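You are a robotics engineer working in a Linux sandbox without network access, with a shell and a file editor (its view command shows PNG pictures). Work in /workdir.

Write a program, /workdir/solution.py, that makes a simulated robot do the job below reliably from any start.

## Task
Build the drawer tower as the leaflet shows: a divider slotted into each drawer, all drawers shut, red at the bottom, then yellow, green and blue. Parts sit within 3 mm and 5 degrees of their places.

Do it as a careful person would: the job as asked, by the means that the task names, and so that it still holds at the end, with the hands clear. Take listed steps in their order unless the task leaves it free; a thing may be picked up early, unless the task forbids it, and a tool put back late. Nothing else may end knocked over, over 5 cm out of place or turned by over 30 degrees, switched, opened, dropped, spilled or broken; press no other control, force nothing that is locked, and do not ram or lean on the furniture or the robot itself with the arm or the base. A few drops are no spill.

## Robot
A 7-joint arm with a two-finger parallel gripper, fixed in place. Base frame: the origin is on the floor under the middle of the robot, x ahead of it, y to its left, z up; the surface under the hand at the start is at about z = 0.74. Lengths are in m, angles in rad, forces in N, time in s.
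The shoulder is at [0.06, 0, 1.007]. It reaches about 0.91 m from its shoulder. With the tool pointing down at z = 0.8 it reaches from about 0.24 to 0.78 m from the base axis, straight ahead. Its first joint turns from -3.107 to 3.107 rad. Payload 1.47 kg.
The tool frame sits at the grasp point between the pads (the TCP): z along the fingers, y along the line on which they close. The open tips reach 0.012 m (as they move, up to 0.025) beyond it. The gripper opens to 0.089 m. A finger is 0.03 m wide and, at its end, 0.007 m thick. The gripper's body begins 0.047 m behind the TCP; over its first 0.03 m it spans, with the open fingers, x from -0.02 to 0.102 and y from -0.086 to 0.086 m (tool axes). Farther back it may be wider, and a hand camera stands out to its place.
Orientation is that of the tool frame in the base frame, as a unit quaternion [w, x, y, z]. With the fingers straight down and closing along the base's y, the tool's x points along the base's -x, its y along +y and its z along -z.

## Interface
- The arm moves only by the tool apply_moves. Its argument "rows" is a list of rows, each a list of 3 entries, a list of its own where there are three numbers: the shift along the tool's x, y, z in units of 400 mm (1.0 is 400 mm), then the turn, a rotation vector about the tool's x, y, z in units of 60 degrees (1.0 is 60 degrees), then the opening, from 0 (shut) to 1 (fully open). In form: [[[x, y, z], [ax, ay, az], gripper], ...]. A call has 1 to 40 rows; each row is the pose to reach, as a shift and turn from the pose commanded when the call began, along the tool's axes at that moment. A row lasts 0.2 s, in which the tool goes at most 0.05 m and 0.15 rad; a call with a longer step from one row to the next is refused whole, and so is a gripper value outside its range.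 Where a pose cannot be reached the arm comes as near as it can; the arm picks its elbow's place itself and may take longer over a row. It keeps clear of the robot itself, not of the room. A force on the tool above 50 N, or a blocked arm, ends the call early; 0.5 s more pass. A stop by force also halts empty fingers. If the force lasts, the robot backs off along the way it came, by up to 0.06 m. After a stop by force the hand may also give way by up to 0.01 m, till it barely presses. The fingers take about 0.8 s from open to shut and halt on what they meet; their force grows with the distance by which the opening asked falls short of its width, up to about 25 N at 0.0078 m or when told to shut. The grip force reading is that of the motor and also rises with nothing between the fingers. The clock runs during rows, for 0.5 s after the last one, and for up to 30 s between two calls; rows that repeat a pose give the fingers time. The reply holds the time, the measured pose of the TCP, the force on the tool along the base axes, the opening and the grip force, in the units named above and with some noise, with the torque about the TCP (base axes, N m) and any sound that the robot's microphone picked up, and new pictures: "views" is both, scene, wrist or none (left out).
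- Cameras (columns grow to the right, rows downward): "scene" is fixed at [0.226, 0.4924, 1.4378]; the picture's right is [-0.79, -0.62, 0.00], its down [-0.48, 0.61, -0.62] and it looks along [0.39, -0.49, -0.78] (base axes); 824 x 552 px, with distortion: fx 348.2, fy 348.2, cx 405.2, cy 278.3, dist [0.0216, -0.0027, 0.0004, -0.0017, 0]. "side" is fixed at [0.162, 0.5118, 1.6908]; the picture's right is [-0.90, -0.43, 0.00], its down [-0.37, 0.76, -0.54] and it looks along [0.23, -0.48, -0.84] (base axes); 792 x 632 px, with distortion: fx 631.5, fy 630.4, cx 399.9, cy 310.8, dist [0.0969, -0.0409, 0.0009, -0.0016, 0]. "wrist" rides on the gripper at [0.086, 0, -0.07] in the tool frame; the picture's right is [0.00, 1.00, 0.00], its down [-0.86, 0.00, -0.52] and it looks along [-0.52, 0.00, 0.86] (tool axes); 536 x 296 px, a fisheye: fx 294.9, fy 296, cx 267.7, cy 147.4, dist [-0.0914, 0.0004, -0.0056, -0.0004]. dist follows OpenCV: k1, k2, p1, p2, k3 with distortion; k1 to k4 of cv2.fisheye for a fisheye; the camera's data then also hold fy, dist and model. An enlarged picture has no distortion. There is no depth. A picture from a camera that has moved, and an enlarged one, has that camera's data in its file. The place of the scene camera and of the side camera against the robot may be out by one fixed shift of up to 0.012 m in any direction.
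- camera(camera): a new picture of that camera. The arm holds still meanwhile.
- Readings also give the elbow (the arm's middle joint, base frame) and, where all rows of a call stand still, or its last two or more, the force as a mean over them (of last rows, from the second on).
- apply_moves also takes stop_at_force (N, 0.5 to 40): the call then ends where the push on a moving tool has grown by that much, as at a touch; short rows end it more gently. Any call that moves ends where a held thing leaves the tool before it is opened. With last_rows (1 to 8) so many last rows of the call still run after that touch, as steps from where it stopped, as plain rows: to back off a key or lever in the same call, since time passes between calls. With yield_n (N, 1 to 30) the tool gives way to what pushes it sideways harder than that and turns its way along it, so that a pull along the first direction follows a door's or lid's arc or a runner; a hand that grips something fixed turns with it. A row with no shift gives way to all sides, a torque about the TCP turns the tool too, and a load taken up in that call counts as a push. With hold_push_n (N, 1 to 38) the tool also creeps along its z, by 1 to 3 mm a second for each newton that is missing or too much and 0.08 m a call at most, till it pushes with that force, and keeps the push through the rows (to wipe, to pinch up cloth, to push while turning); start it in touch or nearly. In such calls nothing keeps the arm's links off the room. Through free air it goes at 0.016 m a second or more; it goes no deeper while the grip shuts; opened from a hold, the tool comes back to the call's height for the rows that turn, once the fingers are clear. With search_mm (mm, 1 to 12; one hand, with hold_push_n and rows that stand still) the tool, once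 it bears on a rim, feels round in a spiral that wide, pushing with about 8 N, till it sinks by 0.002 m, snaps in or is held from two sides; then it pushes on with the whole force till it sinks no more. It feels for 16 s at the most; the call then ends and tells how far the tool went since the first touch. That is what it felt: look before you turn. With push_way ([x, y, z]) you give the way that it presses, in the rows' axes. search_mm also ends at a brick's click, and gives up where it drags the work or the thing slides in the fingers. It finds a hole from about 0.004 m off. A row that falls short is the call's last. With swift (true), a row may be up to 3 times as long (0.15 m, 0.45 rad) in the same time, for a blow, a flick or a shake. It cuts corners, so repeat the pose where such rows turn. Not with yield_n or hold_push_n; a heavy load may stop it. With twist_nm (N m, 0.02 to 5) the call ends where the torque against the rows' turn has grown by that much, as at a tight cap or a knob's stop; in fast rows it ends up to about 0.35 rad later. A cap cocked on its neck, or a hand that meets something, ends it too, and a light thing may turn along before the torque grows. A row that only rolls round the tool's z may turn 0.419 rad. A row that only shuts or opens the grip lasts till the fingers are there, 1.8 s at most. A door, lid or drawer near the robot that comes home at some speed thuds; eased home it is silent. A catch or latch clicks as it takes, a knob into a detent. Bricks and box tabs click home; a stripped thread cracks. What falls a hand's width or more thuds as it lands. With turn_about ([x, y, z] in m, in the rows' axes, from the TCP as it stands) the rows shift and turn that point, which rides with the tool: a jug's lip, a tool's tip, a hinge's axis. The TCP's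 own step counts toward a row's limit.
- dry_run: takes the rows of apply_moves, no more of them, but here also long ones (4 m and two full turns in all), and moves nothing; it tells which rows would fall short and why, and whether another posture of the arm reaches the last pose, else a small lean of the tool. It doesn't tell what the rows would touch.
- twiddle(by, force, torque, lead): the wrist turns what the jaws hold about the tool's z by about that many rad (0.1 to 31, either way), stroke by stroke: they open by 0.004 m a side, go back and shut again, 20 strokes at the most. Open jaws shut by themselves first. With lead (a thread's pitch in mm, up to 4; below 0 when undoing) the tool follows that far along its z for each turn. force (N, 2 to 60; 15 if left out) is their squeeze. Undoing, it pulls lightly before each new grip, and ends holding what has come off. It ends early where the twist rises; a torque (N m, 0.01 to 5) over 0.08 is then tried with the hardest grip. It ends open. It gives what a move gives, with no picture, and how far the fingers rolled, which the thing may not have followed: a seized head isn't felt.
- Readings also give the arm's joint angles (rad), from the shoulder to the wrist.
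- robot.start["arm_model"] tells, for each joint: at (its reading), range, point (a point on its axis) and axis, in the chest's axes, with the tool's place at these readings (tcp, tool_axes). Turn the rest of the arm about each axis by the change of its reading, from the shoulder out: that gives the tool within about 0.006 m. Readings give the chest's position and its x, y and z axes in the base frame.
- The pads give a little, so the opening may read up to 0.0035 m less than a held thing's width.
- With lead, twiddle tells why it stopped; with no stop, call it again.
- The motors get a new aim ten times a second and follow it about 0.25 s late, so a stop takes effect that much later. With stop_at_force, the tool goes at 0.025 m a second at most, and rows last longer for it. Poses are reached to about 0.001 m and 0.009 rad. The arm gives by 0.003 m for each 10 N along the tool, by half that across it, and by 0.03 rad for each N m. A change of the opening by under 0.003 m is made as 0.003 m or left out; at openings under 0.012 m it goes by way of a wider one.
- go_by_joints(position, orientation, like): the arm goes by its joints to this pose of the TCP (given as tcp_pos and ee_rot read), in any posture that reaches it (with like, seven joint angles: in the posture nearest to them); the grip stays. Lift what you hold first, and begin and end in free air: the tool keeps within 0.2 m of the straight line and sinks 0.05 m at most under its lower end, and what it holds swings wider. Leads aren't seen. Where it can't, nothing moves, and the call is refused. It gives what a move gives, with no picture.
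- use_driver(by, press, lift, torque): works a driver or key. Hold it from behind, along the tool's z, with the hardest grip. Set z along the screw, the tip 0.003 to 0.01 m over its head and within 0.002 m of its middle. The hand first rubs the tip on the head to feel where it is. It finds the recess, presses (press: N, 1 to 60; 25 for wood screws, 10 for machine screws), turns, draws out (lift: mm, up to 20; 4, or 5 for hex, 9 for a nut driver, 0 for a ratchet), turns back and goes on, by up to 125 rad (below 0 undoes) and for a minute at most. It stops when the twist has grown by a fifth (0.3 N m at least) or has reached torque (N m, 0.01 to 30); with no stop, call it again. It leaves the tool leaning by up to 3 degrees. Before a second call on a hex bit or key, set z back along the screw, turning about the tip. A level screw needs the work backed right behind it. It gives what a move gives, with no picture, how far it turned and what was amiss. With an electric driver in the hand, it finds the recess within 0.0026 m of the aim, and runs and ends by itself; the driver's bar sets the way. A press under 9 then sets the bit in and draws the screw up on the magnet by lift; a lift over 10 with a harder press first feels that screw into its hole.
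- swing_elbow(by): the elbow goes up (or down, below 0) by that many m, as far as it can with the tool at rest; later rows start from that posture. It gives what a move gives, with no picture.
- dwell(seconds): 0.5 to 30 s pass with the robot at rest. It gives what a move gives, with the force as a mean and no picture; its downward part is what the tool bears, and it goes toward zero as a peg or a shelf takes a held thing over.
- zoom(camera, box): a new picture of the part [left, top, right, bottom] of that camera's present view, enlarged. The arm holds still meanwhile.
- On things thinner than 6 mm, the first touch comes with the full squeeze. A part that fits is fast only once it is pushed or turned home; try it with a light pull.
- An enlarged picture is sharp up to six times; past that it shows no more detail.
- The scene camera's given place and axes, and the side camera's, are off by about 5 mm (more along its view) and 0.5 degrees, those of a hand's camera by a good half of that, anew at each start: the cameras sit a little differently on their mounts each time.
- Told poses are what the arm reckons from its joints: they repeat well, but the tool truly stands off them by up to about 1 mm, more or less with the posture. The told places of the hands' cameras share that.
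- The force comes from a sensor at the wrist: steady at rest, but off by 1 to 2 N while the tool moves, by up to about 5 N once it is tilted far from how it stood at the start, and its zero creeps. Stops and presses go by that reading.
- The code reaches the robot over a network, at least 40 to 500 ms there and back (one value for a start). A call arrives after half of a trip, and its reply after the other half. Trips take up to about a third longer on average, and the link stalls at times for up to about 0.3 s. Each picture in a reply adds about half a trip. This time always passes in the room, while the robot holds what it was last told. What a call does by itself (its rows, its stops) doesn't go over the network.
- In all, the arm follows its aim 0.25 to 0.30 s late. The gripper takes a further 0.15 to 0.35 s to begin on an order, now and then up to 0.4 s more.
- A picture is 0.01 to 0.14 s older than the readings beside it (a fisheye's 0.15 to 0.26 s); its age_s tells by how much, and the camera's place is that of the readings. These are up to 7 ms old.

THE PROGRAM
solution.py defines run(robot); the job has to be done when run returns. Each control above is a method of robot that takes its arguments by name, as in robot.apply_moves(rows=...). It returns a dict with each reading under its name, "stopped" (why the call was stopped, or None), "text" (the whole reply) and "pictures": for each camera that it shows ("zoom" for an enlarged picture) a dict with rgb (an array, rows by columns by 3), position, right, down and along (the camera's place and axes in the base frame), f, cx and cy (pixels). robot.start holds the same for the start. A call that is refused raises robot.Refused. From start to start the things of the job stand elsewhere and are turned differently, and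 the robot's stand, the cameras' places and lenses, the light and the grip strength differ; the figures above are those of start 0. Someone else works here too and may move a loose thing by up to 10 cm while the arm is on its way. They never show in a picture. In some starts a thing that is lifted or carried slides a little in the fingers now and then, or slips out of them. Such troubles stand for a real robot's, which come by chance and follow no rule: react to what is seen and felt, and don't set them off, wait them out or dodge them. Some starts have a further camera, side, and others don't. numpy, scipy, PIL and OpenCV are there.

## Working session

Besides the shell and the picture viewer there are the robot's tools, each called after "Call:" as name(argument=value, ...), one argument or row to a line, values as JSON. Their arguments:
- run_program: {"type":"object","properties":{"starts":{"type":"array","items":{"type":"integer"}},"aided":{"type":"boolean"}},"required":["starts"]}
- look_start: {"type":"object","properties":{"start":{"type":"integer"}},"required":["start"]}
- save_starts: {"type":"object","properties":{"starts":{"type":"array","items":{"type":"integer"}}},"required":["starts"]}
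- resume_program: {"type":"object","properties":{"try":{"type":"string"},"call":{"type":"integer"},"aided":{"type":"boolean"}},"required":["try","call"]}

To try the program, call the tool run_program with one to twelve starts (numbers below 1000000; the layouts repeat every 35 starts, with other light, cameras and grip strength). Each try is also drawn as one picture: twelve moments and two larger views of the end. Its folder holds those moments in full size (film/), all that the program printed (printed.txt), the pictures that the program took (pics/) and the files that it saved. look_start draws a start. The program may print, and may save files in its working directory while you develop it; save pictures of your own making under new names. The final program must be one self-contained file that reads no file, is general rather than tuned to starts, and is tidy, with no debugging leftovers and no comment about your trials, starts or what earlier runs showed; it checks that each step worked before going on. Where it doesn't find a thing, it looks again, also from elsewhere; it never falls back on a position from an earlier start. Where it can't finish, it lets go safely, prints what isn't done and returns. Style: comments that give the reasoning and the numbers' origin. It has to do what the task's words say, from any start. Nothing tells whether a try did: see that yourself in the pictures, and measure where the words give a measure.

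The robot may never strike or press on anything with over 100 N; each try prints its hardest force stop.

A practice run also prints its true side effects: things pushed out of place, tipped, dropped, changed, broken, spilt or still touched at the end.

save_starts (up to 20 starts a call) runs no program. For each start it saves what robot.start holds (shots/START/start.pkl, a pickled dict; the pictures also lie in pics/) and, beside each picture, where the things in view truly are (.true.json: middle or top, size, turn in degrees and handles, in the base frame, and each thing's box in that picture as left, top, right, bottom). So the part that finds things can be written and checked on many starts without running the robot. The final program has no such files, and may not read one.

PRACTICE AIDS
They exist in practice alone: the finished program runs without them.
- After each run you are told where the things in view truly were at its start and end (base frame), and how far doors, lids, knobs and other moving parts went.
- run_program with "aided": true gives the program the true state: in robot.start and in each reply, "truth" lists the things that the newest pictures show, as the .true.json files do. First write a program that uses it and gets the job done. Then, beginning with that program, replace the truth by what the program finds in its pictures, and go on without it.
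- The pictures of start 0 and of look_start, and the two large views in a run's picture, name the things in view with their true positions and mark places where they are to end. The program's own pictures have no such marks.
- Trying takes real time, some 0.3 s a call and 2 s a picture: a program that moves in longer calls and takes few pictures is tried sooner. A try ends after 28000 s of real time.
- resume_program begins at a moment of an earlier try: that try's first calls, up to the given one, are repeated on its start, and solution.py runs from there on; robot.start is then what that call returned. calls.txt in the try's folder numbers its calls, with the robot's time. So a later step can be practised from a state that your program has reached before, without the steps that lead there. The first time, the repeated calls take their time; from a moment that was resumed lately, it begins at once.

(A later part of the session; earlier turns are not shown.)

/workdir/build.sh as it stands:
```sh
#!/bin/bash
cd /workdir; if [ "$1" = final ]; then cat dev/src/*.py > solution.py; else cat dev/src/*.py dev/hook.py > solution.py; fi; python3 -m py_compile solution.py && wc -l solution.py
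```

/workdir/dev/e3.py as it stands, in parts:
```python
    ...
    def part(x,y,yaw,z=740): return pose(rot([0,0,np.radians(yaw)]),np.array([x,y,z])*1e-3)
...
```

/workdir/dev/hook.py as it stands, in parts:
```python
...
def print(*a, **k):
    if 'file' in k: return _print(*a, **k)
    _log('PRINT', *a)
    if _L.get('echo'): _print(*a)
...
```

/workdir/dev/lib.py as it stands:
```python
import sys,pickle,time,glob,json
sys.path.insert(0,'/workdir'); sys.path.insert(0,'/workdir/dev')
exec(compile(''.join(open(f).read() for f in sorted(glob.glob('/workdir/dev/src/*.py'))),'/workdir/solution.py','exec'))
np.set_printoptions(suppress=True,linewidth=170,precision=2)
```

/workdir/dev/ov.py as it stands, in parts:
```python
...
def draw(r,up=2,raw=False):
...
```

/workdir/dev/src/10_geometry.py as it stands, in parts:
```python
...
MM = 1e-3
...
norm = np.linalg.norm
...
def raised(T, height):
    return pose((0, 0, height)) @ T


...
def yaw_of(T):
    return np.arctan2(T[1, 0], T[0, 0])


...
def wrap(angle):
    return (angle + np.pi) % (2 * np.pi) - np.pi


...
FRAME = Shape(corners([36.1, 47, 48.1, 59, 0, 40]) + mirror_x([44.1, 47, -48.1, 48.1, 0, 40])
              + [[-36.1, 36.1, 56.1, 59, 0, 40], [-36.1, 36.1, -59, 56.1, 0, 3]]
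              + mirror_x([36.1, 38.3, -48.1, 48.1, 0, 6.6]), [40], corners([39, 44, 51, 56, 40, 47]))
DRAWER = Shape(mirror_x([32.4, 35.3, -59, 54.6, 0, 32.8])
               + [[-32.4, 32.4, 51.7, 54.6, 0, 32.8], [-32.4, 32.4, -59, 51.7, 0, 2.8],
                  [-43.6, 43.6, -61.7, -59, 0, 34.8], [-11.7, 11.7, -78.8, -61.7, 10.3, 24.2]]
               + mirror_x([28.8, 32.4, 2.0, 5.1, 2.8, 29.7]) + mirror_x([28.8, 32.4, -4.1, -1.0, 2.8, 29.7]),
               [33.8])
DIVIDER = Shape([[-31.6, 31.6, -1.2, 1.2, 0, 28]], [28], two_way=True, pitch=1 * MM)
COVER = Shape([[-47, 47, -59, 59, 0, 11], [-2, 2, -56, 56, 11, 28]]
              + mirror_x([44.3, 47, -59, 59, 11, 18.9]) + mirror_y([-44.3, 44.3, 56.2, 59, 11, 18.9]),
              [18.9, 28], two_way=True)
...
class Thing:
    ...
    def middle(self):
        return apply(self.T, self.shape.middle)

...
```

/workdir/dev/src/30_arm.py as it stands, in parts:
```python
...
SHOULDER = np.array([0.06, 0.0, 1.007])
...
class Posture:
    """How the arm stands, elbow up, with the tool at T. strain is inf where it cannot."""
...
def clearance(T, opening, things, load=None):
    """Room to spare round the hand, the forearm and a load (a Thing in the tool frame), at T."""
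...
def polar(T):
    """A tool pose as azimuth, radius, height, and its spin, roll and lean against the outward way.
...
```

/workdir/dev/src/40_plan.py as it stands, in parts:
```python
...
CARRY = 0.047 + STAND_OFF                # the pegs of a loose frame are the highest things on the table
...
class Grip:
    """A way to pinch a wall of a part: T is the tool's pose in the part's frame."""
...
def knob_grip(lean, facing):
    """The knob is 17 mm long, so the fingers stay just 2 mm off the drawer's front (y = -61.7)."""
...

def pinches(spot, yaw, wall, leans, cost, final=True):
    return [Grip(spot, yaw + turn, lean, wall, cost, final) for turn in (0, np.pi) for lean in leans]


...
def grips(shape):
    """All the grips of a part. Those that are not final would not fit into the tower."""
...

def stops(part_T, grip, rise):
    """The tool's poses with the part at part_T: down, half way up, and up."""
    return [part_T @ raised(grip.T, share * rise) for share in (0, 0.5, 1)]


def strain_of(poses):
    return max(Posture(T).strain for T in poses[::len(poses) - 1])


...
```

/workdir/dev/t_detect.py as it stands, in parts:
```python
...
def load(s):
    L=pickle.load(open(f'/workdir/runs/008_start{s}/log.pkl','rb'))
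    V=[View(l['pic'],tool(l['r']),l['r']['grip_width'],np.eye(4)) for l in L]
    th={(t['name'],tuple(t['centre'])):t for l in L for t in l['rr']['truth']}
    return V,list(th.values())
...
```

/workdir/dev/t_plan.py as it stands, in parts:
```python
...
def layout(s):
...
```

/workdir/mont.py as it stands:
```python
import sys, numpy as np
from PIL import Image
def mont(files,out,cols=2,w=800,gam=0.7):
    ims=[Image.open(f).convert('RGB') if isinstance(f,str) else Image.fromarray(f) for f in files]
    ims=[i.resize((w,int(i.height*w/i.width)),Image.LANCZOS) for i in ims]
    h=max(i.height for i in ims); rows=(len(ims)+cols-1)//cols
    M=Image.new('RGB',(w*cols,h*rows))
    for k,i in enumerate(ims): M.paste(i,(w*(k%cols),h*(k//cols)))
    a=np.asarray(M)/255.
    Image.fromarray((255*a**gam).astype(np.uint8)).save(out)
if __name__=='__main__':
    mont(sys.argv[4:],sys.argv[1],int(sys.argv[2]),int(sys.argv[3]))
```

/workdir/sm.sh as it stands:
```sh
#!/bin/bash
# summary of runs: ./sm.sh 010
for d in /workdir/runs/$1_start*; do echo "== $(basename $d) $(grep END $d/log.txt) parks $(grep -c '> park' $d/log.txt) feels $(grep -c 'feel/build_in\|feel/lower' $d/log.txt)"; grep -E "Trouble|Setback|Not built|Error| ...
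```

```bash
        fit = fit_from(start, 2 * MM)
        if shape is DIVIDER and fit.seen < 0.1:
            return view
        for slide in (8 * MM, 16 * MM, 8 * MM):
            far = fit_from(fit.T, slide)
            if far.match > fit.match + 0.03:
                fit = fit_from(far.T, 2 * MM)
            elif fit.match > SURE:
                break
        if fit.match < SURE:
            return None
        self.load.T = inv(tool) @ fit.T
        return view

    # -- picking and putting down

    def candidates(self, name):
        """The parts of that name, each with the other things that are in its way."""
        parts = [(part, self.things(part)) for part in self.loose if part.name == name]
        if name == 'divider' and self.block:
            for y in self.slots:
                rest = Thing('block', block_with(tuple(slot for slot in self.slots if slot != y)), self.block.T)
                parts.append((Thing(name, DIVIDER, rest.T @ pose((0, y * MM, 4 * MM))), self.things(self.block) + [rest]))
        return parts

    def pick(self, part, grip):
        """Lifts a part. Gives False if a close look shows it the other way round than thought."""
        arm = self.arm
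        seen = part if part in self.loose else self.block
        within = inv(seen.T) @ part.T
        arm.grip(grip.opening)
        self.travel(part.T @ grip.hover)
        # The height is left a little free here as at the tower, so that the camera's errors cancel.
        basis = freedoms([4 * MM, 4 * MM, 1.5 * MM], [0, 0, 0.04]) if seen.standing else any_way(4 * MM, 0.04)
        start = levelled(seen.T, TABLE) if seen.standing else seen.T
        fit = either_way(seen.shape, start, [self.look_at(seen)], basis, self.things(seen))
        if fit.match < SURE:
            raise Trouble(f'the {seen.name} is not where it was')
        seen.T = fit.T
        if gap(fit.T, start)[1] > 1:
            return False
        part.T = seen.T @ within
        arm.line(part.T @ grip.hover)
        if not arm.feel(part.T @ grip.T, 5):
            raise Trouble(f'the fingers met something on their way to the {part.name}')
        arm.grip(0)
        self.load, self.grip, self.origin = Thing(part.name, part.shape, inv(arm.tool) @ part.T), grip, part.T
        self.load.T[1, 3] = inv(grip.T)[1, 3]          # closing has centred it between the pads
        if seen is part:
            self.loose.remove(part)
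        if not self.holds() or (seen is part and self.measure_load() is None):
            self.let_go()
            raise Trouble(f'the fingers did not close on the {part.name}')
        if seen is not part:
            self.slots = tuple(y for y in self.slots if abs(y * MM - within[1, 3]) > MM)
            seen.shape = block_with(self.slots)
        down, clear, up = (part.T @ raised(grip.T, height) for height in (0, 0.012, CARRY))
        arm.go(straight(down, clear, 0.004) + straight(clear, up, 0.015))
        self.measure_load()
        return True

    def let_go(self):
        self.arm.grip(self.grip.opening)
        self.load = None
        self.arm.rise(0.045)

    def park(self, place):
        """Stands the part in the hand on the table."""
        self.travel(self.tool_for(raised(place, CARRY)))
        # A part that cannot be measured may hang lower than thought, and so touch down early.
        slack = 4 * MM if self.measure_load() else 0.025
        self.arm.line(self.tool_for(raised(place, CARRY)))
        self.arm.feel(self.tool_for(raised(place, -MM)), 3)
        self.measure_load()
        part = self.held()
        if part.middle[2] - part.shape.middle[2] > TABLE + slack:
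            self.loose.append(Thing('obstacle', FRAME, place))
            raise Trouble(f'something stands where the {part.name} was to be put down')
        self.loose.append(Thing(part.name, part.shape, levelled(part.T, TABLE)))
        self.let_go()

    def put_down(self):
        """Parks the part in the hand near where it came from, as it now lies in the fingers."""
        grip = copy.copy(self.grip)
        grip.T = inv(self.load.T)
        place = levelled(self.origin, TABLE)
        if not can_park(self.load.shape, grip, place, self.things(), 2 * MM):
            way = plan_parking(Thing('', self.load.shape, place), [(0, grip)], self.things(), [], self.ground)[1]
            place = place if way is None else way[1]
        self.park(place)

    def shift(self, part, goal=None, away_from=None):
        """Moves a part to a free place, from which it is easy to take to its goal if it has one."""
        things = self.things(part)
        keep_out = [Thing('', TOWER_YARD, thing.T) for thing in (self.tower[0], away_from)] if away_from else []
        holds = list(itertools.islice(usable_grips(part, things), 5))
        way = plan_parking(part, holds, things, keep_out, self.ground, goal)[1]
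        if way is not None and self.pick(part, way[0]):
            self.park(way[1])
        return way is not None

    def fetch(self, goal):
        """Gets the next part into the hand, by way of the table where need be; gives its seat."""
        if self.load:
            seat = min(goal.seats, key=lambda T: strain_of(stops(T, self.grip, goal.rise)))
            return self.sight(goal, self.grip, seat)
        for part in [part for part in self.loose if not part.standing]:
            if not self.shift(part, away_from=self.tower[0]):
                raise Trouble(f'no way to take the fallen {part.name}')
        for _ in range(6):
            plans = []
            for part, things in self.candidates(goal.name):
                cost, way = plan_direct(part.T, goal, things)
                # Parts near the tower go first, which makes room there.
                plans.append((cost + 2 * norm(part.middle - apply(self.tower[0].T, np.array([0, -0.1, 0]))),
                              cost, part, way))
            if not plans:
                raise Trouble(f'no {goal.name} is to be seen')
            _, cost, part, way = min(plans, key=lambda plan: plan[0])
            least, ideal = goal.best([self.leaflet, *self.tower])
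            if ideal is None:
                break
            if cost > least + 0.55 and part.shape is not DIVIDER and self.shift(part, goal):
                continue
            if way is not None:
                seat = self.sight(goal, *way)
                if self.pick(part, way[0]):
                    return seat
            elif not self.make_room(part, goal, *ideal):
                break
        raise Trouble(f'no way to take the {goal.name} to the tower')

    def make_room(self, part, goal, grip, seat):
        """Moves aside a loose part that is in the hand's way, at the tower or at this part."""
        needs = [(stops(seat, grip, goal.rise), grip)]
        needs += [(stops(part.T, hold, CARRY), hold)
                  for _, hold in itertools.islice(usable_grips(part, [self.leaflet, *self.tower]), 3)]
        return any(self.shift(other, away_from=part)
                   for poses, hold in needs for other in list(self.loose)
                   if other not in (part, self.block) and not roomy(poses, hold.opening, [other]))

    # -- building in

    def sight(self, goal, grip, seat):
        """Measures the base before a part in the hand hides it, and gives the seat as it then is.

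        The hand is turned as it will be with the part, so the camera's errors cancel.
        """
        base, T = goal.base, raised(seat @ grip.T, goal.rise)
        ahead = np.cross(T[:3, 1], UP)
        centred = pose(0.7 * ahead * ((base.middle - T[:3, 3]) @ ahead)) @ T
        if self.load is None:
            self.arm.grip(NARROW)
        self.travel(centred if Posture(centred).strain < np.inf and roomy([centred], NARROW, self.things()) else T)
        fit = Fit(base.shape, base.T, [self.look_at(base)], freedoms([3 * MM, 3 * MM, 1.5 * MM], [0, 0, 0.02]),
                  self.things(base) + ([self.held()] if self.load else []))
        if fit.match < SURE:
            raise Trouble(f'the {base.name} is not where it was')
        seat, base.T = fit.T @ inv(base.T) @ seat, fit.T
        return seat

    def check(self, goal):
        """Measures the part in the hand, and makes sure of what can be seen of the base under it."""
        view, base = self.measure_load(), goal.base
        if view is None:
            raise Trouble(f'the {goal.name} does not look as it should in the fingers')
        fit = Fit(base.shape, base.T, [view], on_level(3 * MM, 0.02), self.things(base) + [self.held()])
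        if fit.seen > 0.09 and fit.match < SURE:
            raise Trouble(f'the {base.name} is no longer where it was')

    def height_over(self, seat):
        return (self.held().middle - apply(seat, self.load.shape.middle))[2]

    def lower(self, goal, seat):
        """Lowers the part by touch, trying a little aside whenever it lands on an edge."""
        arm = self.arm
        poses = [self.tool_for(raised(seat, height)) for height in (0, goal.rise)]
        if strain_of(poses) == np.inf or clearance(poses[0], self.grip.opening, self.things()) < -2 * MM:
            raise Trouble(f'the {goal.name} has slid too far in the fingers')
        arm.line(poses[1])
        # How far over its seat a part may seem to be when it is down; a divider's height is hard to see.
        slack = 8 * MM if goal.shape is DIVIDER else 2.5 * MM
        for nudge in NUDGES:
            aimed = pose(goal.base.T[:3, :2] @ (goal.play * nudge)) @ seat
            arm.feel(self.tool_for(raised(aimed, goal.mouth + 7 * MM)), 3)
            self.check(goal)
            arm.settle(self.tool_for(raised(aimed, goal.mouth + 4 * MM)))
            touched = not arm.feel(self.tool_for(raised(aimed, -4 * MM)), 3)
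            if 1.5 * MM < self.height_over(seat) < 0.65 * goal.mouth:
                # It has gone in, but rubs on the tapers that centre it.
                touched = not arm.feel(raised(arm.aim, -self.height_over(seat) - 4 * MM), 7)
            self.check(goal)
            if not touched:
                raise Trouble(f'there is nothing under the {goal.name}')
            if self.height_over(seat) < slack:
                return aimed
            arm.line(raised(arm.aim, goal.mouth + 7 * MM - min(self.height_over(seat), goal.mouth)))
        raise Trouble(f'the {goal.name} does not go into its place')

    def shut(self, goal, lowered):
        """Slides the drawer in, swinging its back end aside if that meets a post.

        It is steered home by sight, since a push that could be felt would shift the light tower.
        """
        arm = self.arm
        lifted = raised(lowered, self.height_over(lowered) + 0.6 * MM)
        for swing in (0, 0, 1, -1, 2, -2, 3, -3):
            start = lifted @ pose((0, -44 * MM, 0), (0, 0, 0.005 * swing)) @ pose((0, 44 * MM, 0))
            arm.settle(self.tool_for(start))
            still_open = goal.out
            for _ in range(3):
                free = arm.feel(pose(goal.home[:3, 1] * still_open) @ arm.aim, 2)
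                self.check(goal)
                still_open = -(inv(goal.home) @ self.held().T)[1, 3]
                if still_open < (0.7 * MM if free else 1.5 * MM):
                    return
                if not free:
                    break
        raise Trouble(f'the {goal.name} does not shut')

    def build_in(self, goal, seat):
        if goal.shape in (FRAME, COVER):
            # The pegs have half a millimetre of play, which must not add up from tier to tier.
            drift = (self.tower[0].middle - goal.base.middle) * [1, 1, 0]
            seat = pose(np.clip(drift, -0.4 * MM, 0.4 * MM)) @ seat
        self.travel(self.tool_for(raised(seat, goal.rise)))
        self.check(goal)
        lowered = self.lower(goal, seat)
        if goal.out:
            self.shut(goal, lowered)
        self.lost = self.held()
        self.let_go()
        part = Thing(goal.name, goal.shape, goal.home)
        fit = Fit(part.shape, part.T, [self.look_at(part)], any_way(2 * MM, 0.03), self.things())
        if fit.match < SURE or not goal.met_by(fit.T):
            raise Trouble(f'the {goal.name} does not sit in its place')
        self.tower.append(part)
        self.lost = None

    # -- the whole

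    def free_hand(self):
        """Gets the hand clear after a setback. A divider is kept, as it would not stand on the table."""
        if self.load and not self.holds():
            self.lost, self.load = self.held(), None
        if self.load is None:
            self.arm.grip(max(self.arm.width, NARROW))
        self.arm.rise(0.06)
        if self.load and self.load.shape is not DIVIDER:
            self.put_down()

    def regroup(self):
        """After a setback, finds out anew where everything is."""
        self.free_hand()
        if self.lost:
            self.search()
        if self.to_do:
            self.survey()

    def build(self):
        upset = False
        while self.to_do and self.setbacks < PATIENCE:
            try:
                if self.ground is None:
                    self.first_survey()
                elif upset:
                    self.regroup()
                elif not self.tower:
                    self.choose_front()
                else:
                    goal = self.goal()
                    self.build_in(goal, self.fetch(goal))
                    self.setbacks = 0
                upset = False
            except Trouble as trouble:
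                print(f'Setback: {trouble}.')
                self.setbacks, upset = self.setbacks + 1, True

    def finish(self):
        """Leaves the hand empty and clear of everything."""
        with suppress(Trouble):
            self.free_hand()
        with suppress(Trouble):
            if self.load:
                self.arm.feel(raised(self.arm.aim, TABLE - self.held().T[2, 3]), 3)
                self.let_go()
        with suppress(Trouble):
            self.travel(from_polar(0, 0.37, 1.1))
        print('Not built in: ' + ', '.join(self.to_do) + '.' if self.to_do else 'The tower is built.')


def run(robot):
    job = Job(robot)
    job.build()
    job.finish()
E
python3 - <<'E'
def sub(path, old, new, count=1):
    s=open(path).read()
    assert old in s, (path, old[:60])
    open(path,'w').write(s.replace(old,new,count))
sub('/workdir/dev/src/10_geometry.py','import itertools\n','import copy\nimport itertools\nfrom contextlib import suppress\n')
p='/workdir/dev/src/40_plan.py'
sub(p,'''        poses, points = stops(place, grip, CARRY), apply(place, part.shape.surface)
        return (room_for(points, np.zeros(len(points)), things + keep_out) > 0.015
                and strain_of(poses) < np.inf and roomy(poses, grip.opening, things)
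''','''        points = apply(place, part.shape.surface)
        return (room_for(points, np.zeros(len(points)), keep_out) > 0.015
                and can_park(part.shape, grip, place, things, 0.015)
''')
sub(p,'''def plan_parking(''','''def can_park(shape, grip, place, things, room):
    poses, points = stops(place, grip, CARRY), apply(place, shape.surface)
    return (room_for(points, np.zeros(len(points)), things) > room
            and strain_of(poses) < np.inf and roomy(poses, grip.opening, things))


def plan_parking(''')
h='/workdir/dev/hook.py'
sub(h,"'recover', 'make_room', 'shift'","'regroup', 'search', 'put_down', 'make_room', 'shift'")
sub(h,"_look = Arm.look","""_call = Arm.call
def _c(self, control, **k):
    T = self.tool; r = _call(self, control, **k)
    if control == 'swing_elbow': _log(f"  t={r['clock']:.0f} swing j3 {self.reading['joint angles'][2]:.2f} -> {r['joint angles'][2]:.2f}", (np.array(r['tcp_pos'])-T[:3,3])*1e3, r['stopped'] or '')
    return r
Arm.call = _c
_look = Arm.look""")
sub(h,"[s for s in st[1:] if s[0]!='<' and s!='either_way'][0]","[s for s in st if s[0]!='<' and s not in ('either_way','fit_from','fit_at')][0]")
t='/workdir/dev/t_plan.py'
sub(t,"aim=STATIONS[6]; opening=.02","aim=survey_stations(0)[6]; opening=.02\n    def grip(s,o): s.opening=o")
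sub(t,"s.travel(hover_over(part.T@grip.T,grip.opening))","s.travel(part.T@grip.hover)")
sub(t,"else ''}\")\n","else ''}\")\n        return True\n    def sight(s,goal,grip,seat): return seat\n")
sub(t,"j.goal(j.to_do[0])","j.goal()")
sub('/workdir/sm.sh','Trouble|','Trouble|Setback|Not built|')
E
./build.sh; export OMP_NUM_THREADS=1; (python3 dev/t_plan.py 0 1 2 3 4 5 6 7 8 9 > /tmp/p1.txt 2>&1 &  python3 dev/t_plan.py 10 11 12 13 14 15 16 17 18 19 > /tmp/p2.txt 2>&1; wait); cat /tmp/p1.txt /tmp/p2.txt | awk '{n=gsub(/PARK/,"PARK"); f=index($0,"FAIL"); print $1,$2,$3,$4,$5,"parks",n, (f?substr($0,f-60):"")}'
```

```text
1696 solution.py
0 11 11s front -65 parks 0 
1 11 18s front -126 parks 0 
2 11 18s front -26 parks 3 
3 11 15s front 47 parks 2 
4 11 16s front 5 parks 3 K fra(0.15,0.58)0.59 blu(0.00,0.47)0.56 div(-0.00,0.49)0.64 FAIL no way to take the cover to the tower
5 11 8s front 21 parks 0 
6 11 14s front -27 parks 1 
7 11 9s front -10 parks 0 
8 11 13s front -11 parks 2 
9 11 6s front 16 parks 0 3 div(0.15,0.62)0.59 fra(0.15,0.59)0.59 blu(-0.00,0.45)0.54 FAIL no way to take the divider to the tower
10 11 14s front 57 parks 2 
11 11 13s front 122 parks 0 
12 11 10s front -15 parks 0 
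13 11 19s front -142 parks 1 
14 11 9s front -14 parks 0 
15 11 10s front -8 parks 0 
16 11 10s front -10 parks 1 
17 11 10s front 13 parks 1 
18 11 12s front -12 parks 1 
19 11 12s front -2 parks 1 
```

```bash
cd /workdir; cat > dev/t_p3.py <<'E'
import sys; a=sys.argv[1:]; sys.argv=sys.argv[:1]
exec(open('/workdir/dev/t_plan.py').read())
for n in range(20):
    loose,leaf=layout(n)
    p=[t for t in loose if t.name=='plate'][0]
    print(n,'plate r %.2f az %.2f'%(norm(p.T[:2,3]-SHOULDER[:2]),polar(p.T)[0]),'yaw-az %.0f'%np.degrees(wrap(2*(yaw_of(p.T)-polar(p.T)[0]))/2), 'far', sorted([(round(norm(t.middle[:2]-SHOULDER[:2]),2),t.name[:3]) for t in loose])[-3:], 'near %.2f'%min(norm(t.middle[:2]-SHOULDER[:2]) for t in loose))
loose,leaf=layout(4); c=[t for t in loose if t.name=='cover'][0]; print(c.T[:3,3],np.degrees(yaw_of(c.T)-polar(c.T)[0]))
print(sorted([(round(Posture(c.T@g.T).stretch,3),round(Posture(c.T@raised(g.T,CARRY)).stretch,3),round(Posture(c.T@g.T).bend,2),round(Posture(c.T@g.T).roll,2),g.final,round(polar(c.T@g.T)[5],2),round(clearance(c.T@g.T,g.opening,[]),3)) for g in grips(COVER)])[:8])
loose,leaf=layout(9); p=[t for t in loose if t.name=='plate'][0]
for z in (138,198):
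  T=raised(p.T,z*MM); print(sorted([(round(Posture(T@g.T).stretch,3),round(Posture(T@g.T).bend,2),round(Posture(T@g.T).roll,2),round(polar(g.T)[5],2)) for g in grips(DIVIDER)])[:8])
E
python3 dev/t_p3.py
```

```text
0 plate r 0.54 az 0.12 yaw-az 18 far [(np.float64(0.6), 'fra'), (np.float64(0.65), 'red'), (np.float64(0.7), 'cov')] near 0.37
1 plate r 0.39 az 0.06 yaw-az -40 far [(np.float64(0.54), 'red'), (np.float64(0.6), 'fra'), (np.float64(0.7), 'cov')] near 0.32
2 plate r 0.65 az -0.11 yaw-az 70 far [(np.float64(0.71), 'fra'), (np.float64(0.75), 'red'), (np.float64(0.87), 'cov')] near 0.42
3 plate r 0.48 az 0.05 yaw-az -46 far [(np.float64(0.58), 'red'), (np.float64(0.6), 'fra'), (np.float64(0.74), 'cov')] near 0.30
4 plate r 0.68 az 0.12 yaw-az 88 far [(np.float64(0.81), 'fra'), (np.float64(0.82), 'red'), (np.float64(0.87), 'cov')] near 0.50
5 plate r 0.59 az 0.03 yaw-az -71 far [(np.float64(0.68), 'fra'), (np.float64(0.76), 'cov'), (np.float64(0.8), 'red')] near 0.42
6 plate r 0.58 az -0.03 yaw-az 65 far [(np.float64(0.63), 'red'), (np.float64(0.69), 'fra'), (np.float64(0.79), 'cov')] near 0.42
7 plate r 0.48 az -0.02 yaw-az 81 far [(np.float64(0.61), 'red'), (np.float64(0.67), 'fra'), (np.float64(0.72), 'cov')] near 0.31
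8 plate r 0.53 az -0.06 yaw-az 83 far [(np.float64(0.73), 'fra'), (np.float64(0.79), 'red'), (np.float64(0.85), 'cov')] near 0.51
9 plate r 0.65 az -0.14 yaw-az -66 far [(np.float64(0.7), 'fra'), (np.float64(0.75), 'red'), (np.float64(0.84), 'cov')] near 0.43
10 plate r 0.54 az 0.13 yaw-az -40 far [(np.float64(0.6), 'fra'), (np.float64(0.68), 'cov'), (np.float64(0.7), 'fra')] near 0.37
11 plate r 0.36 az -0.17 yaw-az 42 far [(np.float64(0.61), 'fra'), (np.float64(0.65), 'red'), (np.float64(0.8), 'cov')] near 0.34
12 plate r 0.48 az 0.15 yaw-az 66 far [(np.float64(0.59), 'fra'), (np.float64(0.66), 'cov'), (np.float64(0.72), 'fra')] near 0.31
13 plate r 0.40 az -0.19 yaw-az -41 far [(np.float64(0.66), 'fra'), (np.float64(0.66), 'red'), (np.float64(0.87), 'cov')] near 0.40
14 plate r 0.63 az 0.09 yaw-az 71 far [(np.float64(0.66), 'fra'), (np.float64(0.67), 'red'), (np.float64(0.8), 'cov')] near 0.44
15 plate r 0.49 az -0.17 yaw-az -88 far [(np.float64(0.67), 'fra'), (np.float64(0.67), 'red'), (np.float64(0.76), 'cov')] near 0.30
16 plate r 0.52 az -0.09 yaw-az 85 far [(np.float64(0.59), 'fra'), (np.float64(0.62), 'red'), (np.float64(0.78), 'cov')] near 0.36
17 plate r 0.50 az 0.03 yaw-az -79 far [(np.float64(0.54), 'blo'), (np.float64(0.64), 'fra'), (np.float64(0.72), 'cov')] near 0.31
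18 plate r 0.63 az -0.06 yaw-az 81 far [(np.float64(0.68), 'red'), (np.float64(0.71), 'fra'), (np.float64(0.82), 'cov')] near 0.45
19 plate r 0.64 az 0.06 yaw-az 84 far [(np.float64(0.67), 'red'), (np.float64(0.78), 'cov'), (np.float64(0.78), 'fra')] near 0.42
[ 0.83 -0.41  0.74] -62.25981558568263
[(np.float64(0.646), np.float64(0.64), np.float64(0.51), np.float64(-1.14), True, np.float64(0.9), np.float64(0.01)), (np.float64(0.646), np.float64(0.64), np.float64(0.51), np.float64(2.0), True, np.float64(-0.9), np.float64(-0.017)), (np.float64(0.659), np.float64(0.654), np.float64(0.66), np.float64(-0.94), True, np.float64(0.75), np.float64(0.01)), (np.float64(0.659), np.float64(0.654), np.float64(0.66), np.float64(2.2), True, np.float64(-0.75), np.float64(0.001)), (np.float64(0.665), np.float64(0.66), np.float64(1.17), np.float64(-1.47), False, np.float64(-0.9), np.float64(-0.017)), (np.float64(0.665), np.float64(0.66), np.float64(1.17), np.float64(1.68), False, np.float64(0.9), np.float64(0.01)), (np.float64(0.669), np.float64(0.667), np.float64(1.16), np.float64(-1.58), False, np.float64(-0.75), np.float64(-0.0)), (np.float64(0.669), np.float64(0.667), np.float64(1.16), np.float64(1.56), False, np.float64(0.75), np.float64(0.01))]
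[(np.float64(0.559), np.float64(1.03), np.float64(-1.6), np.float64(-0.45)), (np.float64(0.559), np.float64(1.03), np.float64(1.55), np.float64(0.45)), (np.float64(0.569), np.float64(1.07), np.float64(-1.75), np.float64(-0.3)), (np.float64(0.569), np.float64(1.07), np.float64(1.4), np.float64(0.3)), (np.float64(0.583), np.float64(1.14), np.float64(-1.88), np.float64(-0.15)), (np.float64(0.583), np.float64(1.14), np.float64(1.26), np.float64(0.15)), (np.float64(0.599), np.float64(1.25), np.float64(-1.99), np.float64(-0.0)), (np.float64(0.599), np.float64(1.25), np.float64(1.15), np.float64(0.0))]
[(np.float64(0.574), np.float64(1.16), np.float64(-1.66), np.float64(-0.45)), (np.float64(0.574), np.float64(1.16), np.float64(1.48), np.float64(0.45)), (np.float64(0.587), np.float64(1.21), np.float64(-1.79), np.float64(-0.3)), (np.float64(0.587), np.float64(1.21), np.float64(1.35), np.float64(0.3)), (np.float64(0.601), np.float64(1.3), np.float64(-1.9), np.float64(-0.15)), (np.float64(0.601), np.float64(1.3), np.float64(1.24), np.float64(0.15)), (np.float64(0.617), np.float64(1.42), np.float64(-1.99), np.float64(-0.0)), (np.float64(0.617), np.float64(1.42), np.float64(1.15), np.float64(0.0))]
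```

```bash
cd /workdir; python3 - <<'E'
def sub(path, old, new, count=1):
    s=open(path).read()
    assert old in s, (path, old[:60])
    open(path,'w').write(s.replace(old,new,count))
p='/workdir/dev/src/40_plan.py'
s=open(p).read()
i=s.index('def pinches'); j=s.index('def stops')
s=s[:i]+'''def pinches(xs, ys, yaw, wall, cost, final=True, most_lean=0.9):
    """Grips at each of these spots on walls that run towards yaw, either way round and at any lean."""
    leans = [lean for lean in 0.15 * np.arange(-6, 7) if abs(lean) < most_lean + 0.01]
    return [Grip((x, y), yaw + turn, lean, wall, cost, final)
            for x, y, turn, lean in itertools.product(xs, ys, (0, np.pi), leans)]


@lru_cache(None)
def grips(shape):
    """All the grips of a part. Those that are not final serve only to move it about on the table.

    The ones off the middle are for parts at the edge of the arm's reach.
    """
    along = np.pi / 2
    if shape is FRAME:
        wall, sides = (40, 22, 7, 2.8, 18), (-45.6, 45.6)
        return (pinches(sides, [0], along, wall, 0) + pinches([0], [57.6], 0, wall, 0.1)
                + pinches(sides, (-24, 24), along, wall, 0.3, False))
    if shape is DRAWER:
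        wall = (33, 20, 6, 2.9, 18)
        return ([knob_grip(0.15 * k * facing, facing) for facing in (1, -1) for k in range(-2, 5)]
                + pinches((-33.85, 33.85), (-31, 28), along, wall, 0, False) + pinches([0], [53.1], 0, wall, 0.2, False))
    if shape is COVER:
        fin, rim = (28, 15, 12.5, 3.9, 18), (19, 7, 12, 2.7, 16)
        return (pinches([0], [0], along, fin, 0) + pinches([0], (-33, 33), along, fin, 0.3, False)
                + pinches((-23, 23), (-57.65, 57.65), 0, rim, 0.5, False))
    return pinches([0], [0], 0, (28, 14, 11, 2.4, 13), 0, most_lean=0.6)


'''+s[j:]
s=s.replace('''def strain_of(poses):
    return max(Posture(T).strain for T in poses[::len(poses) - 1])''','''def strain_of(poses):
    return max(Posture(T).strain for T in (poses[0], poses[-1]))''')
open(p,'w').write(s)
E
cat > /tmp/pl.sh <<'E'
cd /workdir; export OMP_NUM_THREADS=1; (python3 dev/t_plan.py $1 > /tmp/p1.txt 2>&1 &  python3 dev/t_plan.py $2 > /tmp/p2.txt 2>&1; wait); cat /tmp/p1.txt /tmp/p2.txt | awk '{n=gsub(/PARK/,"PARK"); f=index($0,"FAIL"); printf "%s:%s parks %s %s| ", $1,$3,n, (f?substr($0,f-60):"")}'
E
bash /tmp/pl.sh "4 2" "9 13"; ./build.sh
```

```text
4:16s parks 4 | 2:16s parks 3 | 9:10s parks 1 | 13:18s parks 1 | 1699 solution.py
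```

Call:
run_program(
  starts=[7,9,4],
)

```text
start 7: the program ran to its end; ended at 863 s after 376 calls; force stops 0; side effects: none; picture: runs/013_start7/film.png
truly, at the start (base frame, m): weighted foot plate middle [0.535, -0.008, 0.749], turned 80.0 degrees; tier frame middle [0.339, 0.128, 0.763], turned -152.0 degrees; red stacking drawer middle [0.591, -0.309, 0.757], turned -89.0 degrees; black divider middle [0.314, -0.42, 0.758], turned -95.0 degrees; tier frame middle [0.583, 0.143, 0.763], turned -75.0 degrees; yellow stacking drawer middle [0.368, -0.049, 0.757], turned -3.0 degrees; black divider middle [0.35, -0.423, 0.758], turned -95.0 degrees; tier frame middle [0.365, 0.346, 0.763], turned -98.0 degrees; green stacking drawer middle [0.532, -0.162, 0.757], turned -85.0 degrees; black divider middle [0.386, -0.426, 0.758], turned -95.0 degrees; tier frame middle [0.653, 0.307, 0.763], turned -40.0 degrees; blue stacking drawer middle [0.352, -0.278, 0.757], turned -109.0 degrees; black divider middle [0.422, -0.429, 0.758], turned -95.0 degrees; tower top cover middle [0.61, -0.47, 0.754], turned -127.0 degrees; divider block middle [0.368, -0.424, 0.746], turned -95.0 degrees
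truly, at the end (base frame, m): weighted foot plate middle [0.535, -0.009, 0.749], turned 80.0 degrees; tier frame middle [0.535, -0.009, 0.775], turned -100.0 degrees; red stacking drawer middle [0.522, -0.007, 0.772], turned -100.0 degrees; black divider middle [0.315, -0.42, 0.758], turned -95.0 degrees; tier frame middle [0.583, 0.143, 0.763], turned -75.0 degrees; yellow stacking drawer middle [0.368, -0.049, 0.757], turned -3.0 degrees; black divider middle [0.351, -0.423, 0.758], turned -95.0 degrees; tier frame middle [0.365, 0.346, 0.763], turned -98.0 degrees; green stacking drawer middle [0.532, -0.162, 0.757], turned -85.0 degrees; black divider middle [0.417, -0.406, 0.768], turned -151.0 degrees; tier frame middle [0.653, 0.307, 0.763], turned -40.0 degrees; blue stacking drawer middle [0.352, -0.278, 0.757], turned -109.0 degrees; black divider middle [0.424, -0.429, 0.758], turned -95.0 degrees; tower top cover middle [0.61, -0.47, 0.754], turned -127.0 degrees

start 9: the program ran to its end; ended at 1290 s after 697 calls; force stops 0; side effects: none; picture: runs/013_start9/film.png
truly, at the start (base frame, m): weighted foot plate middle [0.708, -0.09, 0.749], turned -74.0 degrees; tier frame middle [0.488, -0.062, 0.763], turned 92.0 degrees; red stacking drawer middle [0.721, -0.357, 0.757], turned -86.0 degrees; black divider middle [0.47, -0.456, 0.758], turned -106.0 degrees; tier frame middle [0.634, 0.095, 0.763], turned 177.0 degrees; yellow stacking drawer middle [0.504, -0.215, 0.757], turned -85.0 degrees; black divider middle [0.505, -0.465, 0.758], turned -106.0 degrees; tier frame middle [0.542, 0.266, 0.763], turned -25.0 degrees; green stacking drawer middle [0.671, -0.22, 0.757], turned -94.0 degrees; black divider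 middle [0.539, -0.475, 0.758], turned -106.0 degrees; tier frame middle [0.717, 0.247, 0.763], turned -166.0 degrees; blue stacking drawer middle [0.539, -0.337, 0.757], turned -97.0 degrees; black divider middle [0.574, -0.484, 0.758], turned -106.0 degrees; tower top cover middle [0.735, -0.505, 0.754], turned -102.0 degrees
truly, at the end (base frame, m): weighted foot plate middle [0.708, -0.09, 0.749], turned -74.0 degrees; tier frame middle [0.709, -0.09, 0.775], turned -74.0 degrees; red stacking drawer middle [0.696, -0.094, 0.772], turned -74.0 degrees; black divider middle [0.71, -0.091, 0.812], turned 106.0 degrees; tier frame middle [0.709, -0.09, 0.815], turned -74.0 degrees; yellow stacking drawer middle [0.697, -0.094, 0.812], turned -74.0 degrees; black divider middle [0.709, -0.09, 0.772], turned 106.0 degrees; tier frame middle [0.709, -0.09, 0.855], turned -74.0 degrees; green stacking drawer middle [0.697, -0.093, 0.852], turned -74.0 degrees; black divider middle [0.542, -0.476, 0.758], turned -106.0 degrees; tier frame middle [0.709, -0.09, 0.895], turned -74.0 degrees; blue stacking drawer middle [0.697, -0.094, 0.892], turned -74.0 degrees; black divider middle [0.71, -0.09, 0.852], turned -74.0 degrees; tower top cover middle [0.735, -0.505, 0.754], turned -102.0 degrees
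truly, parts that move: door lever turns from 0 (shut) to 40 (open) degrees: -0 at the start, -0 to -0 on the way, -0 at the end

start 4: the program ran to its end; ended at 1004 s after 502 calls; force stops 0; side effects: none; picture: runs/013_start4/film.png
truly, at the start (base frame, m): weighted foot plate middle [0.737, 0.08, 0.749], turned -85.0 degrees; tier frame middle [0.547, 0.1, 0.763], turned -20.0 degrees; red stacking drawer middle [0.852, -0.196, 0.757], turned -84.0 degrees; black divider middle [0.504, -0.345, 0.758], turned -80.0 degrees; tier frame middle [0.703, 0.222, 0.763], turned -101.0 degrees; yellow stacking drawer middle [0.607, -0.054, 0.757], turned 87.0 degrees; black divider middle [0.539, -0.338, 0.758], turned -80.0 degrees; tier frame middle [0.563, 0.371, 0.763], turned 135.0 degrees; green stacking drawer middle [0.771, -0.061, 0.757], turned 102.0 degrees; black divider middle [0.575, -0.332, 0.758], turned -80.0 degrees; tier frame middle [0.713, 0.471, 0.763], turned -179.0 degrees; blue stacking drawer middle [0.637, -0.201, 0.757], turned -109.0 degrees; black divider middle [0.61, -0.326, 0.758], turned -80.0 degrees; tower top cover middle [0.832, -0.406, 0.754], turned -90.0 degrees
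truly, at the end (base frame, m): weighted foot plate middle [0.737, 0.08, 0.749], turned -85.0 degrees; tier frame middle [0.737, 0.08, 0.775], turned -85.0 degrees; red stacking drawer middle [0.724, 0.079, 0.772], turned -85.0 degrees; black divider middle [0.738, 0.079, 0.892], turned -85.0 degrees; tier frame middle [0.737, 0.08, 0.815], turned -85.0 degrees; yellow stacking drawer middle [0.725, 0.08, 0.812], turned -85.0 degrees; black divider middle [0.737, 0.081, 0.852], turned 95.0 degrees; tier frame middle [0.737, 0.08, 0.855], turned -85.0 degrees; green stacking drawer middle [0.724, 0.08, 0.852], turned -85.0 degrees; black divider middle [0.738, 0.081, 0.812], turned 95.0 degrees; tier frame middle [0.737, 0.08, 0.895], turned -85.0 degrees; blue stacking drawer middle [0.725, 0.078, 0.892], turned -85.0 degrees; black divider middle [0.738, 0.081, 0.772], turned 95.0 degrees; tower top cover middle [0.737, 0.08, 0.926], turned 95.0 degrees
truly, parts that move: door lever turns from 0 (shut) to 40 (open) degrees: -0 at the start, -0 to -0 on the way, -0 at the end
```

```bash
cd /workdir; ./sm.sh 013 170; grep -n "Setback" -B12 runs/013_start7/log.txt | head -30 | cut -c1-200; grep -c swing runs/013_start*/log.txt;  grep swing runs/013_start7/log.txt | head -5
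```

```text
== 013_start4 END 14 clock 1003.6 cpu 98 parks 4 feels 29
PRINT Setback: the blue drawer is not where it was.
== 013_start7 END 3 clock 862.6 cpu 141 parks 0 feels 4
  t=260 go/travel n=69 z=0.8595 err [  -83.9  -337.8     3.3    -2.8   -12.2 -2859.6] F [0.2, 0.0, 0.2] w 0.0 j3 0.48 j6 0.87 j7 -2.26 stopped in row 4: the held thing le
PRINT Setback: a move ended early: stopped in row 4: the held thing left the tool.
PRINT Setback: the fingers met something on their way to the divider.
PRINT Setback: the fingers met something on their way to the divider.
PRINT Setback: the fingers met something on their way to the divider.
PRINT Setback: the fingers met something on their way to the divider.
PRINT Setback: the fingers met something on their way to the divider.
PRINT Setback: the fingers met something on their way to the divider.
PRINT Not built in: divider, frame, yellow drawer, divider, frame, green drawer, divider, frame, blue drawer, divider, cover.
== 013_start9 END 12 clock 1290.2 cpu 152 parks 0 feels 24
  t=314 go/pick n=10 z=0.8497 err [-0.2 -0.3  0.6 -2.1  1.9 -0.5] F [0.0, -0.3, -0.5] w 0.0 j3 0.08 j6 0.75 j7 -0.61 stopped in row 10: the held thing left the tool; the 
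PRINT Setback: a move ended early: stopped in row 10: the held thing left the tool.
  t=561 go/pick n=9 z=0.8488 err [-0.7  0.3 -0.2  0.  -0.   2.3] F [0.0, -0.4, -0.1] w 0.0 j3 0.04 j6 0.93 j7 -0.29 stopped in row 9: the held thing left the tool; the co
PRINT Setback: a move ended early: stopped in row 9: the held thing left the tool.
  t=716 go/travel n=26 z=0.9599 err [-139.  -355.3   29.8   18.3   -0.5 -499.9] F [0.1, -0.6, 0.3] w 0.0 j3 -0.16 j6 1.28 j7 1.10 stopped in row 7: the held thing left th
PRINT Setback: a move ended early: stopped in row 7: the held thing left the tool.
  t=871 go/travel n=39 z=0.8590 err [ -12.4  272.   -91.2    1.8   -5.8 -211. ] F [0.3, -0.9, 0.7] w 0.0 j3 0.15 j6 0.86 j7 0.23 stopped in row 16: the held thing left th
PRINT Setback: a move ended early: stopped in row 16: the held thing left the tool.
PRINT Setback: no divider is to be seen.
PRINT Setback: no divider is to be seen.
PRINT Setback: no divider is to be seen.
PRINT Setback: no divider is to be seen.
PRINT Setback: no divider is to be seen.
PRINT Setback: no divider is to be seen.
PRINT Setback: no divider is to be seen.
PRINT Not built in: divider, cover.
129-  t=244 swing j3 0.36 -> 0.36 [0. 0. 0.] 
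130-    fit v[32] pick block m=0.72 seen=0.73 f=500 d [-0.7 -0.3 -0.   0.   0.  -1.7]
131-  t=246 go/line n=2 z=0.8388 err [ 0.4  0.2 -0.2  1.4 -1.5 -1.3] F [0.1, 0.0, 0.0] w 0.0128 j3 0.36 j6 0.84 j7 -2.28  
132-  t=247 swing j3 0.36 -> 0.36 [0. 0. 0.] 
133-  t=251 feel/pick n=15 z=0.7823 err [-0.  -0.2 -0.1  4.2 -1.6 -1.3] F [0.0, 0.1, 0.3] w 0.0128 j3 0.36 j6 0.72 j7 -2.23  
134-  t=253 grip/pick n=2 z=0.7824 err [-0.2 -0.2 -0.   1.4 -1.5 -1.3] F [-0.5, 0.1, 0.3] w 0.0024 j3 0.36 j6 0.72 j7 -2.23  
135-  t=256 go/pick n=9 z=0.8603 err [-0.  -0.2  0.9  1.4 -1.5 -1.3] F [-0.1, 0.0, 0.0] w 0.0024 j3 0.40 j6 0.89 j7 -2.28  
136-  t=257 swing j3 0.40 -> 0.40 [-0.1  0.  -0.3] 
137-    fit v[33] measure_load divider m=0.90 seen=0.19 f=772 d [-0.1 -0.7 -0.2  0.   2.9 -0.7]
138-    fit v[33] measure_load divider m=0.90 seen=0.19 f=772 d [-0.4 -0.  -0.5 -0.   3.8  0. ]
139-> build_in divider  cpu 48
140-  t=260 go/travel n=69 z=0.8595 err [  -83.9  -337.8     3.3    -2.8   -12.2 -2859.6] F [0.2, 0.0, 0.2] w 0.0 j3 0.48 j6 0.87 j7 -2.26 stopped in row 4: the held thing left the tool; the commanded
141:PRINT Setback: a move ended early: stopped in row 4: the held thing left the tool.
--
173-> sight divider   ('grip', array([ 0. ,  0. , 38.4]), np.float64(0.0)) cpu 68
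174-  t=364 grip/sight n=2 z=1.0594 err [ 0.1  0.2 -0.5  1.1 -2.3  3.6] F [0.4, -0.2, 0.2] w 0.0128 j3 -0.08 j6 1.16 j7 0.78  
175-  t=369 go/travel n=20 z=0.8561 err [-0.3  0.3  0.1  0.2  2.8 -4.6] F [0.0, 0.0, 0.0] w 0.0128 j3 0.26 j6 0.80 j7 1.77  
176-    fit v[48] sight drawer m=0.72 seen=0.49 f=530 d [0.2 0.5 0.1 0.  0.  0.7]
177-> pick divider  ('grip', array([ 0. ,  0. , 38.4]), np.float64(0.0)) cpu 68
178-  t=371 grip/pick n=2 z=0.8558 err [ 0.1  0.5 -0.2  0.2  2.8 -1.8] F [0.2, -0.2, 0.0] w 0.0128 j3 0.26 j6 0.80 j7 1.77  
179-  t=379 go/travel n=32 z=0.8380 err [-0.3  0.5 -1.   2.8 -0.1 -3. ] F [0.2, 0.1, 0.1] w 0.0128 j3 0.45 j6 0.89 j7 -2.18  
180-  t=380 swing j3 0.45 -> 0.19 [0.3 0.1 0.2] 
181-    fit v[49] pick block m=0.65 seen=0.71 f=501 d [-0.7  0.1 -0.3  0.   0.   0.5]
182-    fit v[49] pick block m=0.54 seen=0.71 f=501 d [ 0.7 -0.1 -0.2  0.   0.   0.6]
183-  t=382 go/line n=2 z=0.8382 err [ 0.3 -0.3 -0.5  2.8 -0.1 -3.6] F [0.2, 0.0, 0.2] w 0.0128 j3 0.19 j6 0.87 j7 -2.29  
184-  t=386 feel/pick n=15 z=0.7939 err [ 0.1  0.  11.7  4.3  1.2 -3.6] F [0.0, 0.0, 1.0] w 0.0128 j3 0.17 j6 0.78 j7 -2.27 stopped in row 14: the force on the tool changed by as much as was asked; th
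185:PRINT Setback: the fingers met something on their way to the divider.
--
210-  t=460 go/travel n=18 z=0.8563 err [-0.5  0.9  0.2  1.3 -1.5  0.3] F [0.4, 0.0, 0.3] w 0.0136 j3 0.37 j6 0.80 j7 1.79  
211-  t=462 swing j3 0.37 -> 0.37 [ 0.  -0.1  0. ] 
runs/013_start4/log.txt:36
runs/013_start7/log.txt:74
runs/013_start9/log.txt:59
  t=27 swing j3 0.43 -> 0.43 [-0.1  0.   0. ] 
  t=32 swing j3 0.60 -> 0.31 [0.1 0.  0.3] 
  t=79 swing j3 0.34 -> 0.34 [0. 0. 0.] 
  t=85 swing j3 0.43 -> 0.43 [0. 0. 0.] 
  t=91 swing j3 0.60 -> 0.60 [0.  0.  0.1] 
```

```bash
cd /workdir; grep -n "Setback" -B8 runs/013_start9/log.txt | head -30 | cut -c1-200
```

```text
184-    fit v[47] pick drawer m=0.63 seen=0.48 f=737 d [-0.3 -0.5 -0.   0.   0.   0.3]
185-    fit v[47] pick drawer m=0.45 seen=0.39 f=737 d [ 0.3  1.2 -0.   0.   0.   0.5]
186-  t=306 go/line n=2 z=0.8342 err [ 0.1 -0.3  0.4 -2.1  1.9 -0.5] F [0.0, -0.2, -0.3] w 0.0381 j3 0.09 j6 0.70 j7 -0.61  
187-  t=310 feel/pick n=16 z=0.7720 err [ 0.1 -0.2 -0.1 -2.1  1.9 -0.5] F [-0.4, -0.2, -0.3] w 0.0381 j3 0.07 j6 0.52 j7 -0.59  
188-  t=311 grip/pick n=2 z=0.7721 err [ 0.1 -0.3 -0.  -2.1  1.9 -0.5] F [-0.4, -0.4, 0.1] w 0.024 j3 0.07 j6 0.52 j7 -0.59  
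189-    fit v[48] measure_load drawer m=0.60 seen=0.42 f=434 d [ 0.2  0.   0.   0.8 -0.   6.9]
190-    fit v[48] measure_load drawer m=0.60 seen=0.42 f=434 d [-0.   0.   0.   0.8 -0.   0.9]
191-  t=314 go/pick n=10 z=0.8497 err [-0.2 -0.3  0.6 -2.1  1.9 -0.5] F [0.0, -0.3, -0.5] w 0.0 j3 0.08 j6 0.75 j7 -0.61 stopped in row 10: the held thing left the tool; the commanded pose is now the 
192:PRINT Setback: a move ended early: stopped in row 10: the held thing left the tool.
--
356-    fit v[90] pick drawer m=0.66 seen=0.48 f=739 d [ 0.5 -0.4 -0.2  0.   0.  -0.1]
357-    fit v[90] pick drawer m=0.52 seen=0.40 f=739 d [-0.5  4.1 -0.2  0.   0.  -0.1]
358-  t=552 go/line n=2 z=0.8346 err [ 0.4  0.7  1.   0.  -0.   2.3] F [0.2, -0.4, 0.0] w 0.0381 j3 0.04 j6 0.90 j7 -0.29  
359-  t=556 feel/pick n=16 z=0.7725 err [-0.1 -0.   0.5  0.  -0.   2.3] F [0.2, -0.5, 0.1] w 0.0381 j3 0.04 j6 0.77 j7 -0.29  
360-  t=558 grip/pick n=2 z=0.7724 err [-0.2 -0.   0.4  0.  -0.   2.3] F [0.2, -0.6, -0.2] w 0.024 j3 0.04 j6 0.77 j7 -0.29  
361-    fit v[91] measure_load drawer m=0.59 seen=0.42 f=437 d [ 0.2  0.1 -0.  -0.8 -0.  -0.2]
362-    fit v[91] measure_load drawer m=0.59 seen=0.42 f=437 d [ 0. -0. -0.  0. -0.  0.]
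363-  t=561 go/pick n=9 z=0.8488 err [-0.7  0.3 -0.2  0.  -0.   2.3] F [0.0, -0.4, -0.1] w 0.0 j3 0.04 j6 0.93 j7 -0.29 stopped in row 9: the held thing left the tool; the commanded pose is now the me
364:PRINT Setback: a move ended early: stopped in row 9: the held thing left the tool.
--
453-  t=710 grip/pick n=2 z=0.7827 err [ 0.5  0.   0.  -0.7  5.5  0.9] F [-0.5, -0.3, 0.2] w 0.0024 j3 -0.15 j6 0.90 j7 1.13  
454-  t=713 go/pick n=9 z=0.8605 err [ 0.9 -0.4  0.8 -1.1  2.7  1.1] F [0.1, -0.5, 0.3] w 0.0024 j3 -0.16 j6 1.05 j7 1.11  
455-    fit v[117] measure_load divider m=0.80 seen=0.27 f=776 d [ 0.3 -0.9  0.4 -0.  -2.4  1. ]
456-    fit v[117] measure_load divider m=0.85 seen=0.26 f=776 d [ -1.5  -0.4   5.1  -0.  -14.9  -1.3]
457-    fit v[117] measure_load divider m=0.85 seen=0.26 f=776 d [-0.1 -0.   0.3 -0.  -0.8 -1.4]
458-    fit v[117] measure_load divider m=0.86 seen=0.25 f=776 d [ -1.9  -0.2   7.7   0.  -27.8  -0.4]
459-> build_in divider  cpu 90
460-  t=716 go/travel n=26 z=0.9599 err [-139.  -355.3   29.8   18.3   -0.5 -499.9] F [0.1, -0.6, 0.3] w 0.0 j3 -0.16 j6 1.28 j7 1.10 stopped in row 7: the held thing left the tool; the commanded pose
461:PRINT Setback: a move ended early: stopped in row 7: the held thing left the tool.
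--
```

```bash
cd /workdir; grep -n -A14 "> search" runs/013_start7/log.txt | grep -E "fit|search|Setb" | cut -c1-150; grep -n -A14 "> search" runs/013_start9/log.txt | grep -E "search" | cut -c1-150; cd dev; python3 - <<'E'
from ov import *
ims=[]
for run in ('013_start7','013_start9'):
    V=pickle.load(open(f'/workdir/runs/{run}/views.pkl','rb'))
    print(run,[(r['id'],r['by']) for r in V if r['by']=='search'])
V=pickle.load(open(f'/workdir/runs/013_start7/views.pkl','rb')); ims+=[draw(r,raw=True) for r in V if r['by']=='search'][:3]
V=pickle.load(open(f'/workdir/runs/013_start9/views.pkl','rb')); ims+=[draw(r,raw=True) for r in V if r['by']=='search' and r['id']>117][:3]
mont(ims,'/workdir/m1.png',3,600,1)
E
```

```text
146:> search cpu 50
147-  t=268 grip/search n=2 z=0.9195 err [-0.1  0.1  0.   2.8  0.2 -0. ] F [0.2, -0.1, 0.1] w 0.0888 j3 0.49 j6 1.02 j7 -2.31  
196:> search cpu 51
197-  t=320 grip/search n=2 z=0.9094 err [-0.2  0.2 -0.2 -2.2  3.9 -0.5] F [-0.2, -0.1, -0.6] w 0.0888 j3 0.07 j6 0.92 j7 -0.62  
368:> search cpu 75
369-  t=566 grip/search n=2 z=0.9086 err [-0.   0.2 -0.2  0.  -0.   2.3] F [0.1, -0.6, -0.2] w 0.0888 j3 0.04 j6 1.08 j7 -0.30  
465:> search cpu 91
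466-  t=722 grip/search n=2 z=1.0201 err [ 0.1  0.3  0.1 -0.  -0.  -0. ] F [-0.1, -0.3, 0.4] w 0.0888 j3 -0.16 j6 1.48 j7 1.09  
552:> search cpu 107
553-  t=877 grip/search n=2 z=0.9189 err [ 0.1 -0.2 -0.1 -0.1  2.1 -0.1] F [0.0, -0.9, 0.5] w 0.0888 j3 0.16 j6 1.00 j7 0.22  
013_start7 [(34, 'search'), (35, 'search'), (36, 'search'), (37, 'search')]
013_start9 [(49, 'search'), (50, 'search'), (51, 'search'), (52, 'search'), (92, 'search'), (93, 'search'), (94, 'search'), (95, 'search'), (118, 'search'), (119, 'search'), (120, 'search'), (121, 'search'), (143, 'search'), (144, 'search'), (145, 'search'), (146, 'search')]
```

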